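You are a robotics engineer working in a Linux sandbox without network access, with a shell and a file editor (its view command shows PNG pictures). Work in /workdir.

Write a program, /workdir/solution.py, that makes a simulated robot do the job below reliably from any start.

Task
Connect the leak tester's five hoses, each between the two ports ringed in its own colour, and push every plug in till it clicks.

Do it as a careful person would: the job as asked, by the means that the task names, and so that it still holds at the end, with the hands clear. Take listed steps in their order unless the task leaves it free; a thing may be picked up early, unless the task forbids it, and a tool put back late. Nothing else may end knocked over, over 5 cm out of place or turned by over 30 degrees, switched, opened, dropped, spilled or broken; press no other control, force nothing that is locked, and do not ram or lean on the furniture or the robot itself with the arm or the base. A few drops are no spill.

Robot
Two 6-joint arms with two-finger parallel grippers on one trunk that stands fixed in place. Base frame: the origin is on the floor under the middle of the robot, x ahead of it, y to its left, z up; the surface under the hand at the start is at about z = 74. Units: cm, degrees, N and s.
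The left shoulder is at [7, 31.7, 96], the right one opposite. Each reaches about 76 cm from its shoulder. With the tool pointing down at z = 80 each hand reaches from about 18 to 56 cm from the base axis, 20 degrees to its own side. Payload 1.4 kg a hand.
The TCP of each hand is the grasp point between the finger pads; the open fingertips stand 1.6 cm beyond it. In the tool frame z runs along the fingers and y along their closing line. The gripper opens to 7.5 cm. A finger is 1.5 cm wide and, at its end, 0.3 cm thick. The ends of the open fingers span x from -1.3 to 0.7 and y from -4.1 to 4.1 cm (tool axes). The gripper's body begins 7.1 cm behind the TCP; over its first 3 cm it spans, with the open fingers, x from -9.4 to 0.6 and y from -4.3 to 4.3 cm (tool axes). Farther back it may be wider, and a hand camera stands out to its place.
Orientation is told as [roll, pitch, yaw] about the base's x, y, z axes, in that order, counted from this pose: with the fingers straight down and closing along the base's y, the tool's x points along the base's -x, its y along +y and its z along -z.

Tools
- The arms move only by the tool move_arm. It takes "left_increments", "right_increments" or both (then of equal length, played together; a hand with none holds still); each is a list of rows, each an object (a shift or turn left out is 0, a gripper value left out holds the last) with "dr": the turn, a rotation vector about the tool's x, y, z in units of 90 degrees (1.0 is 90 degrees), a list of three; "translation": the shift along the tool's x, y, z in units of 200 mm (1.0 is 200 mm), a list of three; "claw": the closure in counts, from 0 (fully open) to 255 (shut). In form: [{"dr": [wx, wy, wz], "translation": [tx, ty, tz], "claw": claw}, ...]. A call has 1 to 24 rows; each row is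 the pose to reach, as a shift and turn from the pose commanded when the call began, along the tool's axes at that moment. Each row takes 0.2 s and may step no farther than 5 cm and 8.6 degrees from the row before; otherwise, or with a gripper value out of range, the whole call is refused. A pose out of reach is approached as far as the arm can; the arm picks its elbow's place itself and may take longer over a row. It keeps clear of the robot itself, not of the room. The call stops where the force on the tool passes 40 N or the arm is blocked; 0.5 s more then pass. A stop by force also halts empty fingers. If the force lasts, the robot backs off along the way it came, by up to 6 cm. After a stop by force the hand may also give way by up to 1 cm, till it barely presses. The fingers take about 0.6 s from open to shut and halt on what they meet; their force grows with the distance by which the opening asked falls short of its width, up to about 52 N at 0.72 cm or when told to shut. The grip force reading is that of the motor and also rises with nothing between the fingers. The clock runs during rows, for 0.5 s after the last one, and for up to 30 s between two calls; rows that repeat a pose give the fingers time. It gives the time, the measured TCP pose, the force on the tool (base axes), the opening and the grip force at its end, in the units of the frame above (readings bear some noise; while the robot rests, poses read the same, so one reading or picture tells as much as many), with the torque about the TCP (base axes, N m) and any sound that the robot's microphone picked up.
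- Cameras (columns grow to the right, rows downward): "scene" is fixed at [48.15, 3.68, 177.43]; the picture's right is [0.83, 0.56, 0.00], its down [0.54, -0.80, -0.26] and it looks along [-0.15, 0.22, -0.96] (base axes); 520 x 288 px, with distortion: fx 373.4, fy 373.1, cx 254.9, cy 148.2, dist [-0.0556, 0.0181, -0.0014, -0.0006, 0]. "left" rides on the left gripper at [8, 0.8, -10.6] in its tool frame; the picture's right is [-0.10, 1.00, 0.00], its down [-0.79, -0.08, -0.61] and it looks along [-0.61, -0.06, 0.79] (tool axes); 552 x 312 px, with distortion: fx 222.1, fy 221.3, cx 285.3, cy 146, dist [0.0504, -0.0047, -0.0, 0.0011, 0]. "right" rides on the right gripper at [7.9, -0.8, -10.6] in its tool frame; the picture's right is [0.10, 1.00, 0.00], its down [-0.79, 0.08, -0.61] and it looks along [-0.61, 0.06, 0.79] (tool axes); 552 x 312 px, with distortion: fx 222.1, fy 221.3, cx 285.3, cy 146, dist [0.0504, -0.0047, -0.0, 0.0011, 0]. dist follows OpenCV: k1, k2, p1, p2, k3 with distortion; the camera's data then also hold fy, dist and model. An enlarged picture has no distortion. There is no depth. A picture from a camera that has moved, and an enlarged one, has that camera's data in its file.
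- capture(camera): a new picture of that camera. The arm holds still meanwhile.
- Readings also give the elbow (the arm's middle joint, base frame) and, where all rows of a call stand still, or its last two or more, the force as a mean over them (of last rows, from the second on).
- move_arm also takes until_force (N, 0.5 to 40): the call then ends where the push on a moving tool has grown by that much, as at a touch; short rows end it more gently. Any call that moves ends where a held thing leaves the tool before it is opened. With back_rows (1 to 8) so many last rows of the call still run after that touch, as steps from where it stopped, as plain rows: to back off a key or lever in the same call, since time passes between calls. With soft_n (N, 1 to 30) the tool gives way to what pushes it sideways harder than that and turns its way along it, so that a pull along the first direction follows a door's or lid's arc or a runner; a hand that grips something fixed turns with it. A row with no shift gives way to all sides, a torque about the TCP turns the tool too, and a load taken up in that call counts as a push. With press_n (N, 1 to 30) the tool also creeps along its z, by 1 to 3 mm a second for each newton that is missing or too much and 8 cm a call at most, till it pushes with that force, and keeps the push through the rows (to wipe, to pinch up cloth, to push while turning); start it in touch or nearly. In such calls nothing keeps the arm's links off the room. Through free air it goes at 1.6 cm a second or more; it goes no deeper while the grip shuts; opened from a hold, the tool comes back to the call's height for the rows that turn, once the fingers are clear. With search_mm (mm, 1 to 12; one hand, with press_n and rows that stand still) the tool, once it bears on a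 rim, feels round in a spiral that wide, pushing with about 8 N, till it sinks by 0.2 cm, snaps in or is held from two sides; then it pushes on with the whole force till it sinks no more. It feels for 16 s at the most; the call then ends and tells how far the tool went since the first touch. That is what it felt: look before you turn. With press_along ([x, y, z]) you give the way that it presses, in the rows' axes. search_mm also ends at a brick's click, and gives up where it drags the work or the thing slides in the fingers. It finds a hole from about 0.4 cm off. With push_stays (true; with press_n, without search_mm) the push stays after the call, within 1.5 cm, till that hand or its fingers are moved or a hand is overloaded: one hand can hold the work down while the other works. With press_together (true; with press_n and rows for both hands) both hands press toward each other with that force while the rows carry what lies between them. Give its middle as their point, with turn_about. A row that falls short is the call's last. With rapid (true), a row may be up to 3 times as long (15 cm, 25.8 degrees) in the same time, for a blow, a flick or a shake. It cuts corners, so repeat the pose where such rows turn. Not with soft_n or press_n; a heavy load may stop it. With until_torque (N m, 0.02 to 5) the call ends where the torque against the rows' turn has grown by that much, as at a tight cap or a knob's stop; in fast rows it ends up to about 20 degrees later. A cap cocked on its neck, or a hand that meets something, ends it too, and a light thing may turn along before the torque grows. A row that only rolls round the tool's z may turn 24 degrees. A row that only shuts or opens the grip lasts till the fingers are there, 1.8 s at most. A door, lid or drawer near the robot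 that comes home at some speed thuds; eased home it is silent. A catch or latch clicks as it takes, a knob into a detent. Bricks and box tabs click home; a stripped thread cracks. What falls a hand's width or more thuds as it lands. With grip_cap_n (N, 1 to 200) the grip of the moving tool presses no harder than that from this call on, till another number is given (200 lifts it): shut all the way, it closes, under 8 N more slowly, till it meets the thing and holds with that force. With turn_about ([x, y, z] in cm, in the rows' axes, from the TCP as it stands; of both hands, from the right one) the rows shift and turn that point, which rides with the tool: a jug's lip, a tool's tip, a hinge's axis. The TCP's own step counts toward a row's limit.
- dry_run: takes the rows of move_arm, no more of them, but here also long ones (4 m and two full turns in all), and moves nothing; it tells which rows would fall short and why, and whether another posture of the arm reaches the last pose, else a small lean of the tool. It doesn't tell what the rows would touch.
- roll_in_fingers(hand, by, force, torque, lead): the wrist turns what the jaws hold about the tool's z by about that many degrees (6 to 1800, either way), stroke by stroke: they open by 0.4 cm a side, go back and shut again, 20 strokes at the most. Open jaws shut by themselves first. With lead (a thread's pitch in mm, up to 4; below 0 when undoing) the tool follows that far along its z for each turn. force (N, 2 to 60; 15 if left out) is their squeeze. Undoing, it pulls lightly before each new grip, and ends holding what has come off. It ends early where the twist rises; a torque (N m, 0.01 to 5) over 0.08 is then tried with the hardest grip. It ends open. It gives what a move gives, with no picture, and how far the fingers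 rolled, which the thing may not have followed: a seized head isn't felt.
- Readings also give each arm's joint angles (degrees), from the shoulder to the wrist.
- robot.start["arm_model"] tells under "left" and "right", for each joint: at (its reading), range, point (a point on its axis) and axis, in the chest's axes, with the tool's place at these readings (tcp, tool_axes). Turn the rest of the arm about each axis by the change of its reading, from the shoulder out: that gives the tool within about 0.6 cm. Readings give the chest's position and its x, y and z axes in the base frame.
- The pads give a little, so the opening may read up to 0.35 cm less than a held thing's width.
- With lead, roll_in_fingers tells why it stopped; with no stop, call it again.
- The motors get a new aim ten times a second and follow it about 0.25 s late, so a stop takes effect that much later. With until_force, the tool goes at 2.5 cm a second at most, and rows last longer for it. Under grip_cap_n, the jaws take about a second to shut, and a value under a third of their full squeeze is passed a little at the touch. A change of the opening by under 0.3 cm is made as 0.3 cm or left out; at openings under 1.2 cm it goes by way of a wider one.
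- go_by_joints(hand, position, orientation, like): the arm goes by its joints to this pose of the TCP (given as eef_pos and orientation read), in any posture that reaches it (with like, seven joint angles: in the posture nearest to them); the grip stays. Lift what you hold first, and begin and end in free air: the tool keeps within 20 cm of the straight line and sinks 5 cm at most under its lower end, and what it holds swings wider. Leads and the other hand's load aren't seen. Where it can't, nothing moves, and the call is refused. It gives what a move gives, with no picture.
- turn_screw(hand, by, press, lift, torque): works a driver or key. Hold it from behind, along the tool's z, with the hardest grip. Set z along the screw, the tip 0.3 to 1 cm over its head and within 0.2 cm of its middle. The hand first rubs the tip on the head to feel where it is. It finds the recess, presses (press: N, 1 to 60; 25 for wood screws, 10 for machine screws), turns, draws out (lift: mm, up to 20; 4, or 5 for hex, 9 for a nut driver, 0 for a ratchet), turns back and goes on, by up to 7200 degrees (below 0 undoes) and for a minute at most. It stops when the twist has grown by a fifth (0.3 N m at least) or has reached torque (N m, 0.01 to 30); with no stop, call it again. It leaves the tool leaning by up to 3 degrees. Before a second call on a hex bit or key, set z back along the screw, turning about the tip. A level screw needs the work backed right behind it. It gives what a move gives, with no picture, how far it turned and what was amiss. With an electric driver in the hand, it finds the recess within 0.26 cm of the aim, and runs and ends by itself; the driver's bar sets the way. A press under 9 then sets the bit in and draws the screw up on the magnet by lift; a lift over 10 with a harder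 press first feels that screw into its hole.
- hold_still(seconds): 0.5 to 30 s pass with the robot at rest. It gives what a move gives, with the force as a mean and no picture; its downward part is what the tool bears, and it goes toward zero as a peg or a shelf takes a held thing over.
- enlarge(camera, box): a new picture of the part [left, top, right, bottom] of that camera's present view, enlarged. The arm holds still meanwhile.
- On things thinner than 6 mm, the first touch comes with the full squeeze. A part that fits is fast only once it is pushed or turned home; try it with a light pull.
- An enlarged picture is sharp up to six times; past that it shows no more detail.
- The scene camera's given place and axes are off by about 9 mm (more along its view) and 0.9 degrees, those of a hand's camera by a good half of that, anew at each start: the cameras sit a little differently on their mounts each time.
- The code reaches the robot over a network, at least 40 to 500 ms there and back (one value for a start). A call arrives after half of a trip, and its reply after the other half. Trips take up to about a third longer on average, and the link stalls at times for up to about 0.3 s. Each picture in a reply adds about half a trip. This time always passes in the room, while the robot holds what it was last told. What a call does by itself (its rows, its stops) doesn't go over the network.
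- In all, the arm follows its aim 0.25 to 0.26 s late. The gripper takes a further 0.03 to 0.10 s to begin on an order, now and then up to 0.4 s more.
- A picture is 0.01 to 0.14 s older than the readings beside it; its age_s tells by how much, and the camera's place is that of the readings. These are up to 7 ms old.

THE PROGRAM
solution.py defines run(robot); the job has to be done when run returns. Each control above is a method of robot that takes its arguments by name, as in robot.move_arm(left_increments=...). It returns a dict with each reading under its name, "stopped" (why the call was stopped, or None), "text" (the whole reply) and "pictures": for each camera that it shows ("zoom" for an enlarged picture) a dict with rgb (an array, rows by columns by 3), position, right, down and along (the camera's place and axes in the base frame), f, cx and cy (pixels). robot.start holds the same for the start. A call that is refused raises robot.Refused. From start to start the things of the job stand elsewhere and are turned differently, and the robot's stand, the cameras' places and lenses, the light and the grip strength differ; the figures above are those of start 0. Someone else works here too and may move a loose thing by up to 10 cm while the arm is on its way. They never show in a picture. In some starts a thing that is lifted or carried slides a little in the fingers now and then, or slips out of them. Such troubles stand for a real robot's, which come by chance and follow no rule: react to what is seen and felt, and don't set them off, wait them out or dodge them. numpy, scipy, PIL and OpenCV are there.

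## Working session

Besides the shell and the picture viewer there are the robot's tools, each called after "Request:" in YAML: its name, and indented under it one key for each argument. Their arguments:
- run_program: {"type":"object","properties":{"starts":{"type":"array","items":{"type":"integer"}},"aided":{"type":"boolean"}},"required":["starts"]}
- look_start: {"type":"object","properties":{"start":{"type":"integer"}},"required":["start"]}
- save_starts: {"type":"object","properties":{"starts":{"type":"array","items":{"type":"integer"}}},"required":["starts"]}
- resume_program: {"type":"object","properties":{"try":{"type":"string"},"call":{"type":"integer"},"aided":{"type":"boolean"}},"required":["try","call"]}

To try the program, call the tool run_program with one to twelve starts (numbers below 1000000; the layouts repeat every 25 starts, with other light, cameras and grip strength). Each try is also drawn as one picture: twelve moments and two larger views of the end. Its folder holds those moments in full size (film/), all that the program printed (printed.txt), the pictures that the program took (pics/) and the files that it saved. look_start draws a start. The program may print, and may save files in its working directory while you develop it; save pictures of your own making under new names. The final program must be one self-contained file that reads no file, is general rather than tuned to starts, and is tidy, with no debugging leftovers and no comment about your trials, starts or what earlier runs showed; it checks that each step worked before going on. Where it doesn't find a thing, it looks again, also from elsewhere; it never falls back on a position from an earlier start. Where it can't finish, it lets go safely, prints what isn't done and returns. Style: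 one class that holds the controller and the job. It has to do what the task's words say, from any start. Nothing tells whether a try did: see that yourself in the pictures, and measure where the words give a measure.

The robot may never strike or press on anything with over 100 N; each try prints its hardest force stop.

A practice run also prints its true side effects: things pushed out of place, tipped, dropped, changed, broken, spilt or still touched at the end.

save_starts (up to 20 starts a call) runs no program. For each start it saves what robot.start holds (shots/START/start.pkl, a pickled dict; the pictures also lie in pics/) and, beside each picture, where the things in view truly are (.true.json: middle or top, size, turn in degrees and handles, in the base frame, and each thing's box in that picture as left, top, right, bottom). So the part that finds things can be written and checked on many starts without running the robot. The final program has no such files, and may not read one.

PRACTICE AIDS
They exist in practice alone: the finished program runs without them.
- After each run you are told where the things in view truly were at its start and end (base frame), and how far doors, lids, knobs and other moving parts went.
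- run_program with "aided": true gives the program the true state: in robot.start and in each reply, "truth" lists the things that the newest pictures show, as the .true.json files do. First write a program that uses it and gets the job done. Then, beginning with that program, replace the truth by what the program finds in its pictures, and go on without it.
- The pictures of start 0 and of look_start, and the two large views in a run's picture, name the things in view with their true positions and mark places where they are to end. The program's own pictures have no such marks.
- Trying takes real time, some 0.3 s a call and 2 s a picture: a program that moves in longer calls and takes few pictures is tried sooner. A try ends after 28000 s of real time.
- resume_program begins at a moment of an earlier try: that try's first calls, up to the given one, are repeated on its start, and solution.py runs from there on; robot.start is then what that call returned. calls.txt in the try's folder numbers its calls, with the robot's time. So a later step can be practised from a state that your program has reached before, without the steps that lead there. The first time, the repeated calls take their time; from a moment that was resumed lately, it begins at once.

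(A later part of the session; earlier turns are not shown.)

```bash
cd /workdir; cat dev/job.py | head -700
```

```text
    def port_views(self):
        """Views of the ports, one after the other."""
        middle = self.on_tester([3.75, 0, 0])
        for heading, roll in ((180, 0), (150, 15), (210, -15), (110, 0), (250, 0)):
            pose = self.viewpoint(middle, [(heading, t, roll, d) for d in (27, 31, 35, 39) for t in (20, 10, 0, -10)], 2)
            if pose:
                self.travel(*pose)
                view = self.look(middle, 50)
                self.keep('tester', view)  #dbg
                yield view

    def check_tester(self):
        """Follows the tester if it has moved, and notes the colours of its ports."""
        for view in self.port_views():
            rings = find_rings(view)
            pairs = self.match_rings(rings, 13)
            if len(pairs) >= min(2, len(PORTS) - len(self.seated) - 1):
                self.follow([(key, on_plane(view, project(view, place), self.port(key)[2])) for key, place in pairs], .4)
                self.name_ports(view, rings)
                if len(self.ports) == len(PORTS):
                    return
        if len(self.ports) < len(PORTS):
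            raise RuntimeError('the ports are not in sight')

    def name_ports(self, view, rings):
        """Notes the colour of each port that has none yet, from as much of its ring as shows."""
        for key, colour in product(PORTS, COLOURS):
            if key in self.ports.values() or (key[0], colour) in self.ports:
                continue
            pixels = project(view, circle(self.port(key), .75 * RING_RADIUS))
            whole = any(name == colour and norm((place - self.port(key))[:2]) < 2 for name, place in rings)
            if whole or (colour != 'white' and np.mean(sample(likeness(view, colour), pixels) * in_frame(view, pixels) > .5) > .3):
                self.ports[key[0], colour] = key
        for row in (MANIFOLD, BLOCKS):
            colours = [colour for colour in COLOURS if (row, colour) not in self.ports]
            if len(colours) == 1:
                self.ports[row, colours[0]] = next(key for key in PORTS if key[0] == row and key not in self.ports.values())

    def follow(self, seen, least):
        """Moves the tester's known pose to suit ports seen elsewhere, if they are off by more than the least."""
        if max((norm(place - self.port(key)) for key, place in seen), default=0) < least:
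            return
        origin, yaw = self.tester

        def misses(x):
            gaps = [(origin + turn(UP, yaw + x[2]) @ PORTS[key] - place)[:2] + x[:2] for key, place in seen]
            return np.r_[np.ravel(gaps) / .1, x[2] / 3]

        x = least_squares(misses, np.zeros(3)).x
        say('follow', x, len(seen))  #dbg
        self.tester = origin + np.r_[x[:2], 0], yaw + x[2]

    def wished_place(self):
        """How far ahead of the robot the manifold should stand: clear of the shelf, yet within easy reach."""
        start = self.home[0] - TESTER_MIDDLE[0]
        return max(EASY_PLACE, start - LONGEST_SLIDE) if start > EASY_PLACE + 3 else min(SHELF_ROOM, start + LONGEST_SLIDE)

    def shortfall(self):
        """The way that the tester should slide (1 is away from the robot), and how far each end should go."""
        wished, ports = self.wished_place(), [self.port((MANIFOLD, k)) for k in range(5)]
        way = -1 if wished > SHELF_ROOM else 1
        needs = [max(way * (wished - x), 0) * (way < 0 or abs(y) < SHELF_BOX[0, 3] + 4) for x, y, _ in ports]
        return way, np.array([max(needs[:2]), max(needs[3:])])

    def make_room(self):
        """Slides the tester by a few cm where the shelf is in the hand's way or the work lies too far out."""
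        stalls = np.zeros(2)
        for stroke in range(7):
            way, needs = self.shortfall()
            if way > 0 and not stroke and needs.max() > 1.25:
                self.free_hoses()
                self.clear_band(self.wished_place() + TESTER_BOXES[0, 1] + 1.6)
                way, needs = self.shortfall()
            ahead, aside, _ = self.on_tester(TESTER_MIDDLE) - self.home
            spare = np.sqrt(max(LONGEST_SLIDE ** 2 - aside ** 2, 0)) - way * ahead
            end = int(np.argmax(needs * (stalls <= (way > 0))))
            say('room', needs, spare, self.tester)  #dbg
            if needs[end] < (.5 if stroke else 1.25) or spare < .4 or stalls[end] > (way > 0):
                return
            before = self.port((BLOCKS, 4 * end))
            self.pull_tester(4 * end, way * min(needs[end] - .2 * needs.min(), 1.5 * spare, 5.5))
            self.check_tester()
            moved = way * (self.port((BLOCKS, 4 * end)) - before)[0]
            stalls = (stalls + np.eye(2)[end]) * (moved < .6)

    def free_hoses(self):
        """Slides an end of the tester back off a hose that runs under its front edge."""
        for _ in range(2):
            self.scan_front()
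            x, y, _ = self.tester_local(self.hose_places(COLOURS)).T
            under = y[(x < TESTER_BOXES[0, 1] + 1.25) & (y > TESTER_BOXES[0, 2] + 1) & (y < TESTER_BOXES[0, 3])]
            say('under', len(under))  #dbg
            if len(under) < 5:
                return
            self.pull_tester(4 * int(under.mean() > 0), -3.5)
            self.check_tester()

    def clear_band(self, edge):
        """Draws the hoses that lie between the tester and an edge in front of it farther out."""
        dragged = []
        for _ in range(7):
            self.scan_front()
            inside = {}
            for colour in COLOURS:
                points = self.hose_places([colour])
                inside[colour] = [place for place, _ in stretches(points[(points[:, 0] < edge) & (np.abs(self.tester_local(points)[:, 1] + 1.8) < 22.3)])]
            colour = max(inside, key=lambda colour: len(inside[colour]) * (dragged.count(colour) < 3))
            say('band', round(edge, 1), {c: len(s) for c, s in inside.items() if s})  #dbg
            if len(inside[colour]) < 6 or dragged.count(colour) > 2:
                return
            focus = np.mean(inside[colour], 0)
            least = edge + 1.5 - focus[0] + 2 * dragged.count(colour)
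            dragged.append(colour)
            self.drag_hose(colour, focus, [level(0) * (least + more) for more in np.arange(0, 4, .5)])

    def gather(self):
        """Draws nearer each hose that lies so far out that a nudge could roll it beyond reach."""
        for _ in range(5):
            view = self.scan_front()
            nearest = [min(((self.radius(place), colour, list(place)) for place, _ in stretches(points)), default=[0]) for colour, points in self.clutter]
            strays = [hose for hose in nearest if hose[0] > EASY_REACH]
            say('strays', [(round(hose[0]), hose[1]) for hose in strays])  #dbg
            if not strays:
                return
            _, colour, place = min(strays)
            self.fetch(colour, min((middle for _, middle, _ in self.plugs_in(view, colour)), key=self.radius, default=np.array(place)))

    def pull_tester(self, k, distance):
        """Takes one end of the tester by its block and draws it up and outwards (or, below 0, inwards), so that it slides."""
        out, distance = level(self.tester[1]) * np.sign(distance), abs(distance)
        R = attitude(self.tester[1] + 180, 28 if self.radius(self.port((BLOCKS, k))) < 30 else 8)
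        p = self.port((BLOCKS, k)) - 1.2 * UP - R @ PAD
        self.set_grip(5.6)
        self.travel(p - 4 * R[:, 2], R, self.table + 14, tolerance=.3)
        self.settle(p, R, .3, 2, step=1.5)
        self.set_grip(0)
        if self.opening > 3.8:
            start, force, moved = self.p, 18, 0.
            while force < (36 if out[0] > 0 else 29) and moved < distance:
                try:
                    self.go(start + out * min(moved + .6, distance), R, step=3, push=(force * unit(out + UP), p + R @ PAD))
                except RuntimeError:
                    break
                before, moved = moved, (self.p - start) @ out - .02 * force
                force += 3 if moved < before + .5 else 0
                say('pull', force, self.p - start)  #dbg
                if self.p[2] > start[2] + 1.5:
                    break
            self.go(start + out * max(moved, 0), R, step=3)
        self.side_view(self.p, 90)  #dbg
        self.set_grip(5.6)
        self.go(self.p - 5 * R[:, 2], R, step=2.5)

    # -------------------------------------------------------- finding a plug

    def overlook(self, target, bare=False):
        """A view of the table around a place, if the arm can get one; notes where it shows the loose hoses.

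        A view of bare table also sets the white balance.
        """
        pose = self.viewpoint(target, [(self.outward(target) + 180, t, 0, d) for t in (-5, -15, -25, -35, -45) for d in (38, 44, 50)])
        if not pose:
            return None
        self.travel(*pose)
        view = self.look(target, 54)
        if bare:
            self.balance(view)
            self.wall = self.wall or self.find_wall(view)
        self.keep('survey', view)  #dbg
        self.clutter += [(colour, self.hose_points(view, colour)) for colour in self.unfinished() if colour not in self.begun()]
        return view

    def scan_front(self):
        """A fresh view of the table in front of the tester."""
        self.clutter = []
        return self.overlook(self.on_tester([29, 0, -4]), True)

    def find_wall(self, view):
        """A place at the foot of the white wall behind the table and the direction into it, if a view shows it."""
        white, walls = likeness(view, 'white'), []
        for heading in (-6, -3, 0, 3, 6):
            places = np.r_[self.home[:2], self.table] + np.outer(np.arange(36, 60, .5), level(heading))
            pixels = project(view, places[:, None] + np.outer(np.arange(-24, 25), level(heading + 90)))
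            seen = in_frame(view, pixels)
            steps = np.convolve((sample(white, pixels) * seen).sum(1) / np.maximum(seen.sum(1), 10), [1, 1, 1, -1, -1, -1], 'valid') / 3
            walls.append((steps.max(), places[np.argmax(steps) + 3], level(heading)))
        step, *wall = max(walls, key=lambda wall: wall[0])
        say('wall', round(float(step), 2), wall[0][0].round(1), round(bearing(wall[1])))  #dbg
        return wall if step > .25 else None

    def hose_points(self, view, colour):
        """Places on the table, beside the tester, where a view shows a hose."""
        pixels = hose_pixels(view, colour, norm(on_plane(view, view.centre, self.table) - view.origin))
        points = on_plane(view, pixels, self.table + .4)
        beside = [self.is_free(on_plane(view, pixels, self.table + height), 1.2 * (colour == 'white')) for height in (.4, 2.5, 5)]
        return points[np.all(beside, 0) & (np.linalg.norm(points - view.origin, axis=1) < 65)]

    def hose_places(self, colours):
        """The places where the loose hoses of some colours were last seen."""
        return np.concatenate([np.zeros((0, 3))] + [points for colour, points in self.clutter if colour in colours])

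    def crowding(self, colour, places, room=2.2):
        """How far the other loose hoses reach into the room around some places."""
        others = np.r_[np.zeros((5, 3)), self.hose_places(set(COLOURS) - {colour})]
        return max(room - np.sort(cdist(others[:, :2], np.reshape(places, (-1, 3))[:, :2]).min(1))[4], 0)

    def kink(self, colour, middle, axis):
        """How far a loose hose turns aside just behind its plug."""
        gaps = cdist(middle - np.outer((3.5, 4.5, 5.5), axis), self.hose_places([colour]))
        return np.clip(gaps.min(1).max() - 1, 0, 2) if gaps.size else 0

    def plugs_in(self, view, colour):
        """Score, sleeve middle and tip direction of the loose plugs that a view shows whole."""
        return [(score, middle, axis)
                for score, middle, axis in spot_plugs(view, colour, self.table, (0, 20, 40) if colour in self.begun() else (0,))
                if self.in_work_area(middle) and in_frame(view, project(view, middle + np.outer((-4, 3), axis))).all()]

    def survey(self, colours):
        """Looks over the table until it shows a plug that can be taken; gives the handiest one seen, or None."""
        found = []
        for k, (x, y) in enumerate(((29, 0), (32, 26), (32, -26), (45, 12), (45, -12), (12, 30), (12, -30))):
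            view = self.overlook(self.on_tester([x, y * self.own_side(), -4])) if k else self.scan_front()
            found += [(self.effort(colour, *plug), colour, *plug[1:]) for colour in colours if view for plug in self.plugs_in(view, colour)]
            if found and min(plug[0] for plug in found) < 15 + 3 * k:
                break
        return min(found, key=lambda plug: plug[0])[1:] if found else None

    def tries_at(self, place):
        return sum(norm(place - other) < 3 for other in self.tried)

    def effort(self, colour, score, middle, axis):
        """How unhandy a spotted plug is: hard to grasp, far off, doubtful, crowded, tried before or better left till later."""
        sense = self.sense(colour)
        grasp = self.plan_grasp(middle, axis, sense)
        cost = grasp.cost if grasp else 14 if self.plan_grasp(middle, axis, sense, True) else 24
        cost += self.radius(middle) / 10 + 30 * max(1.15 - score, 0) + 8 * self.crowding(colour, middle)
        cost += 4 * self.tries_at(middle) + 8 * self.hinders(colour) + 6 * self.kink(colour, middle, axis)
        say('spotted', colour, round(score, 2), self.tester_local(middle), axis, round(cost, 1), 'crowd', round(self.crowding(colour, middle), 1), 'kink', round(self.kink(colour, middle, axis), 1))  #dbg
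        return cost

    def hinders(self, colour):
        """Whether a hose's arch would stand right under the hand as it brings another hose to the manifold."""
        crown = (self.port(self.ports[BLOCKS, colour]) + self.port(self.ports[MANIFOLD, colour])) / 2
        keys = [(other, self.ports[MANIFOLD, other]) for other in self.unfinished() if other != colour]
        return any(norm((self.port(key) - 5 * level(self.heading_at(other, key)) - crown)[:2]) < 2 for other, key in keys)

    def in_work_area(self, place):
        x, y, _ = self.tester_local(place)
        on_tester = tops(TESTER_BOXES, np.array([[x, y]]), -2)[0] > -PORT_HEIGHT
        return -5 < x < 56 and abs(y) < 43 and not on_tester

    def is_free(self, places, margin=0.):
        """Whether places lie outside the tester."""
        local = self.tester_local(np.reshape(places, (-1, 3)))
        return local[:, 2] > tops(TESTER_BOXES, local, margin)

    def side_pose(self, target, axis, side):
        """A pose that shows a plug broadside, from the left, the right or (side 0) between."""
        heading = self.outward(target) + 180
        options = []
        for swung, tilt, roll in product((0, 35, -35, 70, -70, 100, -100), range(-40, 11, 10), (0, 12, -12, 24, -24, 36, -36)):
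            sight = attitude(heading + swung, tilt, roll) @ SIGHT
            aside = sight @ level(heading + 90)
            faults = (.38 - side * aside if side else abs(aside) - .15, abs(sight @ axis) - .55, sight[2] + .6)
< truncated lines 266-436 >
...e, 14)
        self.keep('hover', view, colour=colour, middle=middle, axis=axis)  #dbg
        shifts = np.array([(x, y, 0) for x in np.arange(-1.2, 1.3, .15) for y in np.arange(-1.2, 1.3, .15)])
        scores = score_plugs(view, likeness(view, colour), middle + shifts, np.tile(axis, (len(shifts), 1)))
        shift = shifts[np.argmax(scores)]
        say('hover', scores.max().round(2), shift, 'cost', grasp.cost, 'lift', grasp.lift)  #dbg
        if scores.max() < .6 or np.abs(shift).max() > 1.1:
            raise RuntimeError(f'the {colour} plug has moved')
        if axis[2] > -.3:
            shift = (refine_plug([view], colour, middle + shift, axis, self.table)[0] - middle) * [1, 1, 0]
        else:
            shift = R[:, 1] * (shift @ R[:, 1])
        p = p + shift
        self.settle(p - 1.5 * R[:, 2], R, .25, 3, step=2)
        if grasp.lift > 0:
            self.touch_table(p + .35 * R[:, 2], R)
        else:
            self.settle(p, R, .25, 3, step=1)
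        say('grasp at', (self.p - p) @ R, 'dz', (self.p - p)[2], 'shift', shift)  #dbg
        if (self.p - p) @ R[:, 2] < -.65:
            raise RuntimeError(f'something keeps the hand off the {colour} plug')
        if axis[2] < -.3: self.side_view(middle, 30)  #dbg
        self.close_on(colour, axis, (middle + shift + axis * SLEEVE_MIDDLE - self.p - self.R @ PAD) @ axis)

    def touch_table(self, p, R):
        """Goes to a pose with the fingertips on the table; far out, where the arm is soft, it also leans on them."""
        self.go(p, R, step=1)
        if self.radius(p) > 48:
            self.go(p, R, step=1, push=(-1.5 * UP, p))

    def close_on(self, colour, axis, length):
        """Shuts the fingers on a sleeve; on a plug that its hose would shove away, briskly."""
        self.set_grip(0, 200 if axis[2] < -.3 else 10)
        self.side_view(self.p, 30)  #dbg
        if not SLEEVE_GRIP[0] < self.opening < SLEEVE_GRIP[1]:
            raise RuntimeError(f'the {colour} plug was missed')
        self.colour = colour
        self.assume(lean(axis @ self.R), length, .2)
        self.set_grip(0)
        self.check_hold()
        say('picked', self.opening, self.held[0], round(lean(self.held[1])))  #dbg

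    def better_place(self, colour, middle, axis):
        """A free place near a plug, in front of the tester, and a good grasp for it there."""
        options = []
        for x, y, heading in product((26, 28, 31), range(-30, 31, 3), (-110, -90, -70, 70, 90, 110)):
            place, way = self.on_tester([x, y, SLEEVE_RADIUS - PORT_HEIGHT]), level(self.tester[1] + heading)
            effort = norm(place - middle) / 4 + abs(swing(UP, axis, way)) / 15 + max(-(place - middle) @ way, 0) / 3
            effort += 6 * self.crowding(colour, place + np.outer((-2, 0, 2), way))
            options.append((effort + max(self.radius(place) - 50, 0), place, way))
        trials = [(effort, place, way, self.plan_grasp(place, way, 1))
                  for effort, place, way in sorted(options, key=lambda option: option[0])[:24]]
        trials = [trial for trial in trials if trial[3]]
        if not trials:
            raise RuntimeError(f'there is no better place for the {colour} plug')
        return min(trials, key=lambda trial: trial[0] + trial[3].cost)[1:]

    def regrip(self, colour, place, way, grasp):
        """Brings the held plug to a place on the table and there presses it home into a light grip, or else lets it lie."""
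        via = [(self.p - 2 * self.R[:, 2] + UP, self.R), self.raised(grasp.p, grasp.R, self.table + 4)]
        self.settle(grasp.p + 1.6 * UP, grasp.R, .4, 2, via=via, step=2.5)
        self.check_hold()
        self.set_grip(0, 2)
        self.go(grasp.p, grasp.R, step=1, push=(-6 * UP, place))
        say('regrip', self.p - grasp.p, self.tester_local(place), way)  #dbg
        sunk = self.p[2] < grasp.p[2] - .15
        self.go(self.p, grasp.R)
        if sunk:
            self.close_on(colour, way, GRIP_PLACE)
        else:
            self.release()
            self.expected = colour, place, way

    def check_hold(self):
        if self.opening < SLEEVE_GRIP[0]:
            raise RuntimeError('the plug has left the fingers')

    def open_fingers(self):
        self.set_grip(GRASP_OPENING if self.opening < 3.5 else 5.6)

    def release(self, rise=6.):
        self.open_fingers()
        self.held = None
        self.go(*self.raised(self.p, self.R, (self.p + self.R @ PAD)[2] + rise), step=2.5)

    def take(self, colour, middle, axis):
        """Gets a plug into a firm grip, the right way round, or else moves it to where that will be easier."""
        sense = self.sense(colour)
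        good = self.plan_grasp(middle, axis, sense)
        grasp = good or self.plan_grasp(middle, axis, sense, True) or sense > 0 and self.plan_grasp(middle, axis, -1, True)
        if not grasp or (sense > 0 and self.tries_at(middle) > 1):
            return self.fetch(colour, middle)
        self.pick(colour, middle, axis, grasp)
        if grasp.sense != sense:
            self.expected = self.lay_out()
        elif not good or self.opening < DEEP_GRIP:
            if sense < 0:
                raise RuntimeError(f'the {colour} plug has to be taken anew')
            self.regrip(colour, *self.better_place(colour, middle, axis))

    def lay_out(self):
        """Lets a loose hose hang, trails it along the front of the tester and lets go; gives its plug's colour and pose."""
        way = self.tester[1] + 95 * self.own_side()
        R = attitude(way + 180 * (lean(self.held[1]) < 0), 0)
        places = [self.on_tester([x, y * self.own_side(), 2.5 - PORT_HEIGHT]) - R @ PAD for x in (29, 32, 26) for y in (14, 20, 8, 26, 2)]
        place = min(places, key=lambda place: self.crowding(self.colour, place + np.outer((-3, 0, 2), level(way))) + 50 * (not self.reachable(place, R)))
        behind = place - 16 * level(way)
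        turned = min((attitude(self.outward(behind) + 180 + swung, 0) for swung in range(-105, 106, 15)), key=lambda axes: norm(to_vector(axes.T @ R)))
        via = [self.raised(self.p, self.R, self.table + 8), self.raised(self.p, self.R, self.table + 24),
               self.raised(behind, turned, self.table + 24)]
        self.settle(place, R, 1, 2, via=via, step=3)
        self.side_view(self.p, 120)  #dbg
        say('laid out', self.tester_local(self.p))  #dbg
        self.release()
        return self.colour, place + R @ PAD - 1.8 * UP, level(way)

    # ------------------------------------------------------ standing a plug up

    def hang_out(self, lane):
        """Lifts a loose hose until it hangs, and turns it to trail away from the tester, beyond the other hoses."""
        R = attitude(self.tester[1] + 180, -20)
        above = self.raised(self.on_tester([CAP_FACE + 12, lane, 0]), R, self.table + 26)
        self.go(*above, via=[self.raised(self.p, self.R, self.table + 8), self.raised(self.p, self.R, self.table + 24)])
        self.side_view(self.p - UP * 12, 90)  #dbg

    def measure_hold(self, colour, over_port=False):
        """Finds how the plug sits in the fingers, unless it was seen far better before; gives the view.

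        The things behind a plug that is over its port can mislead, so a new lean has to show clearly there, or twice.
        """
        self.check_hold()
        view = self.look(self.p + self.R @ (self.held[0] - .5 * self.held[1]), 18)
        tool = self.placed(view.shot, np.zeros(3), np.eye(3))
        self.keep('held', view, colour=colour, held=self.held, tool=(tool.origin, tool.axes))  #dbg
        merit, tip, axis = fit_held(tool, colour, lean(self.held[1]), self.off_pad)
        self.trust = max(self.trust - .15, 0)
        surprise = over_port and min(abs(lean(axis) - other) for other in self.leans) > 6
        self.leans.append(lean(axis))
        if merit > max(self.trust, 1.45 if surprise else 1.05 if colour == 'white' else 1.3):
            self.held, self.trust = (tip, axis), merit
        return view

    def assume(self, angle, length=None, off_pad=0.):
        """Takes the plug to sit at a lean, until it is seen."""
        if length is None:
            length = np.clip((self.held[0] - PAD) @ self.held[1], 2, 3.6)
        axis = turn((0, 1, 0), angle) @ UP
        self.held = PAD + length * axis - [off_pad, 0, 0], axis
        self.trust, self.off_pad, self.leans = 0, off_pad, [angle]

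    def pivot(self, face, heading, sense, end):
        """Turns the plug in a light grip: its tip rests on a face while the hand swings up to an end slant, then tilts.

        The face is a cap on the camera's side (sense 1), where the fingertips end the stroke,
        or a chamber's flank on the other side (sense -1).
        """
        tip, axis = self.held
        angle, length, way = lean(axis), np.clip((tip - PAD) @ axis, 2, 3.8), level(heading) * sense
        force, tilts = (2.5, range(8, -20, -3)) if sense > 0 else (1.4, (-25, -21, -17))
        if sense > 0:
            face = face + UP * max(-.75 - length * cos(radians(end)), -3.15)

        def pose(slant, tilt, shift=0):
            R = attitude(heading, tilt)
            pad = face - way * NIPPLE_RADIUS + length * (UP * cos(radians(slant)) - way * sin(radians(slant)))
            return pad + shift - R @ PAD, R

        last = next((tilt for tilt in tilts if self.reachable(*pose(end, tilt, -way), 2)), tilts[-1])
        first = sense * min(sense * np.clip(sense * 38 - angle, -28, 25), sense * last)
        start = sense * (angle + first)
        above = pose(start, first, 6 * UP - way)
        via = [self.raised(self.p, self.R, face[2] + 8), self.raised(*above, self.table + 11), above]
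        self.settle(*pose(start, first, -.9 * way), .4, 2, via=via, step=3)
        self.side_view(face)  #dbg
        self.set_grip(0, 2)
        for tilt, via in ((first, [pose((start + end) / 2, first)]), (last, [])):
            for _ in range(4):
                self.go(*pose(end, tilt), via=via, step=.8, push=(way * force, face))
                short = (pose(end, tilt)[0] - self.p) @ way
                say('pivot', sense, round(start), round(tilt), round(force, 1), 'short', round(short, 2), 'dz', round(self.p[2] - pose(end, tilt)[0][2], 2))  #dbg
                if short < .4:
                    break
                via, force = [], force + .7
            self.side_view(face)  #dbg
        self.set_grip(0)
        missed = sense < 0 and short < -.7
        if sense > 0:
            self.assume(end - last, off_pad=.3)
        elif not missed:
            self.assume(-last - 14, off_pad=-.15)
        self.go(*self.raised(*pose(end, last, -way), face[2] + 10), via=[pose(end, last, .5 * UP - way)], step=3)
        self.check_hold()
        if missed:
            raise RuntimeError(f'the tip of the {self.colour} plug passed over the chamber')

    def is_upright(self, key):
        least, most = UPRIGHT_LEANS[key[0]]
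        return least < lean(self.held[1]) < most

    def stand_up(self, colour, key):
        """Turns the held plug until it points nearly along the fingers."""
        yaw, lane, side = self.tester[1], PORTS[key][1], self.hose_side(colour)
        if not self.trust and lean(self.held[1]) > 45:
            self.measure_hold(colour)
        for _ in range(3):
            if self.is_upright(key) or (self.begun() and lean(self.held[1]) > 15):
                break
            if self.tester_local(self.p)[0] < 11:
                self.lift_clear(self.table + 18)
            if lean(self.held[1]) > 15:
                self.pivot(self.on_tester([CAP_FACE, lane, 0]), yaw + 180, 1, 21)
            else:
                flank = self.on_tester([15, lane + side * CHAMBER_RADIUS, CHAMBER_AXIS - .3])
                self.pivot(flank, yaw + side * 90, -1, max(-8 - 7 * self.pivots, -25))
                self.pivots += 1
            self.measure_hold(colour)
        if not self.is_upright(key):
            raise RuntimeError(f'the {colour} plug does not stand up in the fingers')

    # -------------------------------------------------------- seating a plug

    def heading_at(self, colour, key):
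        """The hand's heading at a port that suits the way in which the held hose leaves it."""
        return self.tester[1] + (180 if key[0] == BLOCKS else 125 * self.hose_side(colour))

    def approach(self, colour, key, swung=0):
        """Axes for a plug over its port that keep the hand off the robot and the arches, and leave the held hose its way.

        Close to the robot's shelf the hand may have to slant away from it a little.
        """
        arches = [np.linspace(PORTS[self.ports[BLOCKS, other]], PORTS[self.ports[MANIFOLD, other]], 9) + 11 * UP
                  for other in COLOURS if key[0] == BLOCKS and not self.open_ports(other)]
        home = self.port(key) - SLEEVE_FRONT * UP
        cramped = home[0] < SHELF_ROOM + 3 + 9 * (key[0] == BLOCKS)
        options = []
        for aside, slant in product(range(-55, 56, 5), (0, 3, 6) if cramped else (0,)):
            axes = turn((0, 1, 0), slant) @ attitude(self.heading_at(colour, key) + aside)
            p, R = self.upright(axes, home)
            room = self.clearance(p + hand_points(GRASP_OPENING) @ R.T).min()
            x, y, _ = ((self.on_tester(np.reshape(arches, (-1, 3))) - p) @ R).T
            cost = (abs(aside - swung) / 20 + slant / 2.5 + np.minimum(1.6 - x, 5.3 - np.abs(y)).max(initial=0)
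                    + 10 * max(-room, 0) + 50 * (not (self.reachable(p, R) and self.reachable(p + 6 * UP, R))))
            options.append(SimpleNamespace(cost=cost, axes=axes, pose=(p, R), aside=aside, slant=slant))
        options.sort(key=lambda option: option.cost)
        for force, option in product((30, 16), options[:40]):
            if not cramped or option.cost < options[0].cost + 8 and self.can_press(*option.pose, force):
                if option is not options[0]: say('approach', force, option.aside, option.slant, round(option.cost - options[0].cost, 1))  #dbg
                return option.axes
        say('approach none')  #dbg
        return options[0].axes

    def upright(self, axes, place):
        """The pose that has the held plug along the third of some axes, with its tip at a place."""
        R = axes @ turn((0, 1, 0), -lean(self.held[1]))
        return place - R @ self.held[0], R

    def hover(self, colour, key, axes):
        """Holds the plug over its port and measures both; gives the port's place, or None if it is not seen."""
        port = self.port(key)
        height = 11 if key[0] == MANIFOLD and self.tester_local(self.p)[0] > 6 else 5
        if norm((self.p - port)[:2]) > 3:
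            via = [self.raised(self.p, self.R, port[2] + height + 3), self.upright(axes, port + UP * height)]
        else:
            via = [(self.p + 2 * UP, self.R)] * int(self.p[2] < port[2] + 5)
        self.settle(*self.upright(axes, port + UP * 4.5), .5, 3, via=via, step=3)
```

```bash
cd /workdir; sed -n 266,437p dev/job.py
```

```text
            cost = abs(swung) / 12 + abs(roll) / 12 + abs(tilt - 10) / 10 + 60 * np.maximum(faults, 0).sum()
            options += [(cost + distance * .7, (heading + swung, tilt, roll, distance)) for distance in (22, 26, 31, 37)]
        return self.viewpoint(target, [wish for _, wish in sorted(options)], 4)

    def measure_plug(self, colour, guess, axis):
        """Sleeve middle and tip direction of a plug near a guess, from views from its two sides.

        Far out the views differ too little to show a slight tilt, so there a loose plug is taken to lie flat.
        """
        views = []
        for side in (1, -1, 0):
            pose = self.side_pose(guess, axis, side)
            if not pose:
                continue
            if views and not self.begun():
                self.settle(*pose, 2.5, 2)
            else:
                self.travel(*pose)
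            views.append(self.look(guess, 28))
            self.keep('close', views[-1], colour=colour, guess=guess)  #dbg
            plug = match_plug(views, colour, guess, self.table, self.is_free)
            if plug:
                middle, axis = plug
                say('measured', colour, self.tester_local(plug[0]), plug[1])  #dbg
                if self.radius(middle) > 56 and middle[2] < self.table + 1.5 and colour not in self.begun():
                    return np.r_[middle[:2], self.table + SLEEVE_RADIUS], level(bearing(axis))
                return plug
        return None

    def look_closely(self, colour, guess, axis):
        """Colour, sleeve middle and tip direction of a plug that was spotted from afar."""
        plug = self.measure_plug(colour, guess, axis)
        if not plug:
            self.tried += [guess] * 3
            raise RuntimeError(f'the {colour} plug was lost from sight')
        return colour, *plug

    # --------------------------------------------------------- taking a plug

    def sense(self, colour):
        """A first plug is taken with its hose away from the camera, a second with its hose towards it."""
        return -1 if colour in self.begun() else 1

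    def can_grasp(self, p, R, opening, margin):
        """Whether the hand can come down to a pose at the table, clear of other things and short of the arm's full stretch."""
        points, farther = p + hand_points(opening) @ R.T, p + 1.3 * level(self.outward(p))
        return (self.reachable(p, R, margin) and self.reachable(farther, R, 0) and self.reachable(farther - 4 * R[:, 2], R, 0)
                and (self.clearance(points, .5) > np.minimum(points[:, 2] - self.table, .4) - .01).all())

    def plan_grasp(self, middle, axis, sense, rough=False):
        """The best way to take a plug by its sleeve, with its tip towards the camera (sense 1) or away from it.

        A rough grasp serves only to move it. Where the hose rises towards the camera, the hand is set askew,
        to the side that it will turn to later.
        """
        options, side = [], self.hose_side(self.begun()[0]) if self.begun() else np.sign(self.lens.origin[1])
        for tilt, roll in product(range(-35, 26, 5), range(-35, 36, 5) if rough else range(-25, 26, 5)):
            R = turn(axis, roll) @ attitude(bearing(sense * axis), tilt)
            angle = lean(axis @ R)
            skew = -20 * side * (-47 < angle < 0)
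            if rough:
                cost = abs(roll) / 5 + abs(tilt) / 10
            elif -68 < angle < 81:
                cost = abs(roll) / 4 + (max(angle - 65, 0) / 4 if sense > 0 else 1 + abs(angle + 52) / 8 + abs(skew) / 10)
            else:
                continue
            options += [SimpleNamespace(cost=cost + 5 * less, R=turn(UP, skew) @ R, sense=sense, opening=GRASP_OPENING - less + abs(skew) / 40)
                        for less in ((0, .5) if rough else (0,))]
        for grasp in sorted(options, key=lambda option: option.cost):
            p = middle - axis * (GRIP_PLACE - SLEEVE_MIDDLE - .35 * (axis[2] < -.3)) - grasp.R @ PAD
            grasp.lift = max(self.table - (p + hand_points(2 * SLEEVE_RADIUS) @ grasp.R.T)[:, 2].min(), 0)
            grasp.p = p + UP * grasp.lift
            if grasp.lift < (.6 if rough else .27) and self.can_grasp(grasp.p, grasp.R, grasp.opening, 5):
                return grasp
        return None

    def plan_pinch(self, place, way):
        """The least slanted pose whose fingertips close on a hose on the table, and its cost; or None."""
        slants = [(abs(roll) / 5 + abs(tilt) / 10, sense, tilt, roll) for sense, tilt, roll in product((1, -1), range(-30, 31, 15), range(-50, 51, 5))]
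        for cost, sense, tilt, roll in sorted(slants):
            R = turn(way, roll) @ attitude(bearing(sense * way), tilt)
            p = place + .8 * R[2, 1] * R[:, 1] - R @ FINGERTIPS
            p[2] += self.table - (p + hand_points(2 * HOSE_RADIUS) @ R.T)[:, 2].min()
            if self.can_grasp(p, R, PINCH_OPENING, 1):
                return cost, p, R
        return None

    def roll_hose(self, place):
        """Lays the flat of a finger on a hose and rolls it nearer; tells whether there is room for that."""
        out = level(self.outward(place))
        for beyond, side in product((5, 4, 3, 2), (1, -1)):
            R = turn(cross(out, UP), 60) @ attitude(bearing(out) + 90 * side * self.own_side())
            points = hand_points(PINCH_OPENING) @ R.T
            p = np.r_[place[:2], self.table] + beyond * out - points[np.argmin(points[:, 2])]
            end = p - (beyond + 2) * out
            if (self.reachable(p + out, R) and self.clearance(p + points).min() > -.1
                    and self.tester_local(end + R @ PAD)[0] > CAP_FACE + 13 + 4 * bool(self.seated)):
                say('roll', self.tester_local(place), round(self.radius(place), 1), beyond)  #dbg
                self.claw = claw_for(PINCH_OPENING)
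                self.travel(p + 3 * UP, R, tolerance=.8)
                self.go(p + .3 * UP, R, step=1, push=(-1.5 * UP, p))
                self.go(end, R, step=.8, push=(-1.5 * UP, p))
                self.go(self.p + 8 * UP, R, step=2)
                return True
        return False

    def drag_hose(self, colour, focus, shifts):
        """Pinches a loose hose near a place and draws it over the table by the first of some shifts that has room.

        A hose that lies too far out for a sure pinch is rolled instead.
        """
        options = [(norm(place - focus) / 3 + 8 * self.crowding(colour, place) + 2 * self.tries_at(place)
                    + max(self.radius(place) - PINCH_REACH, 0) / 2, place, way) for place, way in stretches(self.hose_places([colour]))]
        options = sorted(options, key=lambda option: option[0])[:40:3]
        for _, place, _ in options:
            if self.radius(place) + 2 * self.tries_at(place) < PINCH_REACH:
                break
            if self.roll_hose(place):
                return
        trials = [(effort, place, way, self.plan_pinch(place, way)) for effort, place, way in options]
        trials = [(effort + pinch[0], place, way, *pinch[1:]) for effort, place, way, pinch in trials if pinch]
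        if not trials:
            self.tried += [focus] * 2
            raise RuntimeError(f'the {colour} hose is out of reach')
        _, place, way, p, R = min(trials, key=lambda trial: trial[0])
        self.tried.append(place)
        shift = shifts[np.argmin([k / 10 + self.crowding(colour, [focus + shift, place + shift], 3.2) for k, shift in enumerate(shifts)])]
        self.claw = claw_for(PINCH_OPENING)
        self.travel(p + 3.5 * UP, R, tolerance=.6)
        view = self.look(place, 14)
        self.keep('pinch', view, colour=colour, middle=place, axis=way)  #dbg
        along, aside, _ = ((self.hose_points(view, colour) - place) @ plug_axes(way).T).T
        aside = aside[(np.abs(along) < 1.5) & (np.abs(aside) < 1.6)]
        if len(aside) < 20:
            raise RuntimeError(f'the {colour} hose has moved')
        p = p + plug_axes(way)[1] * np.median(aside)
        self.settle(p + 2 * UP, R, .25, 3, step=2)
        self.touch_table(p + UP * (abs(R[2, 1]) - .35), R)
        say('pinch', colour, self.tester_local(place), round(degrees(acos(-R[2, 2]))), 'aside', np.median(aside).round(2), self.p - p, 'shift', shift)  #dbg
        self.side_view(place, 30)  #dbg
        self.set_grip(0, 8)
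        say('pinched', self.opening)  #dbg
        if self.opening < HOSE_RADIUS:
            raise RuntimeError(f'the {colour} hose was missed')
        goal, R = self.raised(p + shift, R, self.table + 2)
        self.go(goal, R, step=2)
        say('dragged', goal - self.p)  #dbg
        self.go(self.p, R)
        self.side_view(place, 60)  #dbg
        self.release()

    def fetch(self, colour, middle):
        """Draws a hose whose plug cannot be grasped where it lies towards the front of the tester."""
        self.clutter = [(other, points) for other, points in self.clutter if other != colour]
        if colour in self.begun() or not self.overlook(middle):
            self.tried += [middle] * 2
            self.setbacks += 2
            raise RuntimeError(f'the {colour} plug is out of reach')
        y = self.tester_local(middle)[1]
        gap = self.on_tester([29, np.clip(y, -15, 15), 0]) * [1, 1, 0] - middle * [1, 1, 0]
        self.drag_hose(colour, middle, [unit(gap) * np.clip(norm(gap), 5, 10) * share for share in (1, .85, 1.15, .7, 1.3, .55)])

    def pick(self, colour, middle, axis, grasp):
        """Takes a plug, after one more look at it from just above."""
        p, R = grasp.p, grasp.R
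        self.tried.append(middle)
        if self.begun():
            self.expected = colour, middle, axis
        self.claw = claw_for(grasp.opening)
        self.travel(p - 4 * R[:, 2], R, tolerance=.8)
        view = self.look(middle, 14)
        self.keep('hover', view, colour=colour, middle=middle, axis=axis)  #dbg
```

```bash
cd /workdir; sed -n 700,990p dev/job.py
```

```text
        self.settle(*self.upright(axes, port + UP * 4.5), .5, 3, via=via, step=3)
        seen = fit_ring(self.measure_hold(colour, True), colour, port)
        self.side_view(port + 6 * UP, 70)  #dbg
        say('ring', None if seen is None else seen - port, 'h', round(wrap(bearing(axes[:, 0]) - self.tester[1])))  #dbg
        return seen

    def set_down(self, axes, aim, height):
        """Lowers the tip from a height over a place until it touches; gives where it is then."""
        tip = self.held[0]
        self.settle(*self.upright(axes, aim + height * UP), .1, 4, point=tip, step=1)
        say('aimed', self.p + self.R @ tip - aim)  #dbg
        for depth in (.3, .8, 1.3):
            self.go(*self.upright(axes, aim - depth * UP), step=.6)
            touch = self.p + self.R @ tip
            if touch[2] > aim[2] - depth + .12:
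                break
        return touch

    def press_home(self, axes, touch, port, gauged):
        """Pushes ever harder while the tip seems to go in, until it clicks; gives the depth it had under a medium push.

        Once the hold is gauged by touch, a tip that stays level with the port is known to be beside the hole.
        """
        place, depths = touch, []
        for force in (7, 14, 21, 26, 31):
            try:
                self.go(*self.upright(axes, np.r_[touch[:2], place[2]]), step=.8, push=(-force * UP, touch))
            except RuntimeError:
                if 'snap' not in self.heard:
                    raise
            place = self.p + self.R @ self.held[0]
            depths.append(port[2] - place[2] - FLAT_GIVE)
            say('push', force, place - port, 'snap' in self.heard, self.reply[self.side + '_ft_force'])  #dbg
            beside = (force == 14 and gauged and depths[1] < .25
                      or force == 21 and depths[2] - depths[0] < (.25 if depths[2] > .5 else .5))
            if 'snap' in self.heard or beside or norm((place - touch)[:2]) > .9:
                break
        if not self.reply['stopped']:
            self.go(*self.upright(axes, np.r_[touch[:2], place[2] + .15]), step=1.5)
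        return depths[:2][-1]

    def feel_in(self, axes, port):
        """Tries place after place on a port, the likeliest first; tells whether the plug went in and clicked.

        The tip's distance from the camera is known least well; the height at which a miss rests puts that right.
        """
        spots = np.array([(x, y, 0) for x, y in product(np.arange(-.5, .51, .05), repeat=2)])

        def near(place, radius):
            return np.exp(-.5 * ((spots - place)[:, :2] ** 2).sum(1) / radius ** 2)

        chance, drift = near(.05 * axes[:, 0], .18), np.zeros(3)
        self.heard.discard('snap')
        for tries in range(7):
            aim = port + max(spots, key=lambda spot: chance @ near(spot, .12))
            touch = self.set_down(axes, aim - drift, .4 if tries else .55)
            say('touch', tries, touch - port, aim - port)  #dbg
            drift = (drift + .4 * (touch - aim)) * [1, 1, 0]
            depth = self.press_home(axes, touch, port, tries > 0)
            if 'snap' in self.heard:
                return True
            if not tries or abs(depth) > .4:
                sight = self.R @ (self.held[0] - self.lens.origin)
                error = np.clip(depth, -.8, 1.4) * np.r_[sight[:2] / min(sight[2], -norm(sight[:2])), 1]
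                self.held, touch = (self.held[0] + error @ self.R, self.held[1]), touch + error
                self.off_pad = np.clip(beside_pad(*self.held), -.8, .8)
                say('gauged', round(depth, 2), round(self.off_pad, 2))  #dbg
                if abs(depth) > .7 or tries:
                    self.trust = min(self.trust, .1)
                    return False
            chance *= 1 - .9 * near(touch - port, .13)
        return False

    def seat(self, colour, key):
        """Stands the held plug up, pushes it into its port and lets go."""
        self.pivots = unseen = unsure = 0
        for swung in (0, 0, 15, -15, 0, 15, -15):
            self.stand_up(colour, key)
            axes = self.approach(colour, key, swung)
            port = self.hover(colour, key, axes)
            if 'pop' in self.heard:
                raise RuntimeError('a plug has been pulled out')
            unseen += port is None
            unsure += not self.trust
            if unsure > 4:
                raise RuntimeError(f'the {colour} plug does not show in the fingers')
            if not self.trust and swung:
                self.assume(-20, off_pad=self.off_pad)
            if not (self.trust and self.is_upright(key)):
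                continue
            if unseen > 2:
                raise RuntimeError(f'the {colour} ring is not where it was')
            if self.feel_in(axes, self.port(key) if port is None else port):
                self.seated.add(key)
                self.expected, self.tried = None, []
                self.set_grip(GRASP_OPENING)
                self.held = None
                self.lift_clear(self.table + 23)
                self.side_view(self.port(key) + 6 * UP, 90)  #dbg
                return
        raise RuntimeError(f'the {colour} plug did not click')

    def lift_clear(self, height):
        """Lifts the hand from among the arches; if one hangs on it, the hand backs down and rises elsewhere."""
        ahead, R = unit(self.R[:, 0] * [1, 1, 0]), self.R
        pad = self.p + R @ PAD
        low = np.r_[pad[:2], max(self.tester[0][2] + 6, pad[2] - 2)]
        via = []
        for shift, swung in ((0, 0), (7, 0), (0, 60), (0, -60), (-6, 0)):
            place, axes = low + shift * ahead, turn(UP, swung) @ R
            place[0] = max(place[0], min(low[0], SHELF_ROOM))
            pose = place - axes @ PAD, axes
            try:
                if via and self.reachable(*pose):
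                    self.go(*pose, via, step=2)
                elif via:
                    continue
                self.go(*self.raised(*pose, height), **dict(until_force=6) if len(self.seated) > 2 else {})
                return
            except RuntimeError:
                say('hooked', self.reply[self.side + '_ft_force'])  #dbg
                via = [pose]
        self.go(*self.raised(self.p, self.R, height), step=2)

    def take_out(self, colour):
        """Draws out a hose's one seated plug for a fresh start; every other time it also lays the hose on the table."""
        key = next(self.ports[row, colour] for row in (BLOCKS, MANIFOLD) if self.ports[row, colour] in self.seated)
        say('anew', colour, key)  #dbg
        self.seated.discard(key)
        self.assume(10, GRIP_PLACE)
        p, R = self.upright(self.approach(colour, key), self.port(key) - SLEEVE_FRONT * UP)
        self.seated.add(key)
        self.held = None
        behind = p - 4 * unit(R[:, 0] * [1, 1, 0])
        self.claw = claw_for(3.4)
        self.travel(behind + .6 * UP, R, tolerance=.4)
        self.settle(p, R, .25, 3, step=1.2)
        self.close_on(colour, -UP, GRIP_PLACE)
        self.heard.discard('pop')
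        start = self.p
        for force in (8, 14, 20, 26, 32):
            self.go(start + .5 * UP, R, step=.8, push=(force * UP, p))
            say('unplug', force, self.p - start, self.heard)  #dbg
            if 'pop' in self.heard or self.p[2] > start[2] + 2:
                break
        else:
            self.go(start, R, step=1.5)
            raise RuntimeError(f'the {colour} plug does not come out')
        self.heard.discard('pop')
        self.seated.discard(key)
        self.lift_clear(self.table + 26)
        self.restarts += 1
        if self.restarts % 2 == 0:
            self.lay_out()

    # ---------------------------------------------------------------- the job

    def take_next(self):
        """Finds the plug to take next and takes it; a hose that is begun comes first."""
        expected, self.expected = self.expected, None
        plug = expected and self.measure_plug(*expected)
        if plug:
            return self.take(expected[0], *plug)
        self.check_tester()
        colours = self.begun() or self.unfinished()
        plug = self.survey(colours)
        if plug:
            return self.take(*self.look_closely(*plug))
        hoses = [(self.radius(place) + 4 * self.tries_at(place), colour, list(place)) for colour in colours for place, _ in stretches(self.hose_places([colour]))]
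        if not hoses:
            self.setbacks += 2
            raise RuntimeError(f'no loose plug in sight: {", ".join(colours)}')
        self.fetch(min(hoses)[1], np.array(min(hoses)[2]))

    def connect_next(self):
        """Takes the next plug and seats it; a begun hose that keeps failing is taken out again."""
        if 'pop' in self.heard:
            self.check_seats()
        begun = self.begun()
        if begun and (self.setbacks > 4 or self.open_ports(begun[0])[0][0] == BLOCKS):
            self.setbacks, self.expected = 0, None
            self.check_tester()
            self.take_out(begun[0])
        else:
            self.take_next()
        if not self.held:
            return
        colour = self.colour
        if colour in self.begun():
            self.go(*self.raised(self.p, self.R, self.table + 9), step=2)
        else:
            self.hang_out(self.lane(colour))
        self.seat(colour, self.open_ports(colour)[0])
        self.setbacks = 0
        if colour in self.begun():
            self.expected = colour, self.on_tester([30, self.lane(colour), -2.7]), unit(level(self.tester[1]) - .8 * UP)

    def check_seats(self):
        """Looks at the ports from several sides, and strikes out those that show an empty hole."""
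        least = .65 if 'pop' in self.heard else .72
        self.heard.discard('pop')
        for view in self.port_views():
            sures = {colour: likeness(view, colour) for colour in COLOURS}
            holes = {key: shows_hole(view, sures, colour, self.port(key)) for (_, colour), key in self.ports.items() if key in self.seated}
            say('seats', [(k, round(float(h), 2)) for k, h in holes.items() if h > .5])  #dbg
            self.seated = {key for key in holes if holes[key] < least}

    def put_down(self):
        """Lays what the hand holds on the table in front of the tester, and lifts the hand clear."""
        if self.opening < SLEEVE_GRIP[0]:
            self.held = None
        if self.tester_local(self.p)[0] < 11:
            if not self.held:
                self.open_fingers()
            self.lift_clear(self.table + 18)
        if self.held and self.colour not in self.begun():
            self.lay_out()
            return
        if self.held:
            tip, axis = self.held
            for x, less in product((33, 31, 29), (0, 10, 20)):
                place = self.on_tester([x, self.lane(self.colour), 1.2 - PORT_HEIGHT])
                R = attitude(self.tester[1] + 180, max(min(-60 - lean(axis), 0) - less, -30))
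                if self.reachable(place - R @ tip, R):
                    break
            self.travel(place - R @ tip, R, self.table + 11, step=3, tolerance=1)
            self.expected = self.colour, place - SLEEVE_MIDDLE * R @ axis, unit(level(self.tester[1]) - .7 * UP)
        self.release()

    def prepare(self):
        self.find_tester()
        self.calibrate()
        self.check_tester()
        self.home = self.on_tester(TESTER_MIDDLE)

    def arrange(self):
        """Brings the tester and the hoses to where the hand can work, unless that keeps failing."""
        if self.setbacks < 5:
            if self.setbacks:
                self.check_tester()
            self.make_room()
            self.gather()
        self.arranged, self.setbacks = True, 0

    def step(self):
        """Does the next thing that is to do; tells whether the job is done."""
        if self.home is None:
            self.prepare()
        self.reset_command()
        if not self.arranged:
            self.arrange()
        self.mark()  #dbg
        if len(self.seated) < len(PORTS):
            self.connect_next()
            return False
        self.check_seats()
        return len(self.seated) == len(PORTS)

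    def attempt(self, action):
        """The result of an action, or None after a mishap."""
        try:
            return action()
        except (RuntimeError, self.robot.Refused) as trouble:
            print(f'Setback: {trouble}')
            say('TROUBLE', trouble)  #dbg
            self.reset_command()
            self.setbacks += 1
            return None

    def work(self):
        """Seats plug after plug; after a mishap it lets go and looks afresh."""
        done, mishaps = False, 0
        while not done and self.reply['clock'] < TIME_LIMIT and mishaps < MOST_MISHAPS:
            done = self.attempt(self.step)
            if done is None:
                mishaps += 1
                self.let_go()
        if self.side:
            self.attempt(lambda: self.travel(*self.rest_pose(), height=self.table + 28))
        missing = [f'the {colour} plug at the {("manifold", "block")[row]}' for row, colour in product((BLOCKS, MANIFOLD), COLOURS)
                   if self.ports.get((row, colour)) not in self.seated]
        print('Not done: ' + ', '.join(missing) if missing else 'All ten plugs have clicked home.')
        say('END', len(self.seated), self.reply['clock'])  #dbg

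    def let_go(self):
        for _ in range(3):
            if self.home is not None:
                self.attempt(self.put_down)
            if not self.held:
                return
        self.attempt(self.release)
```

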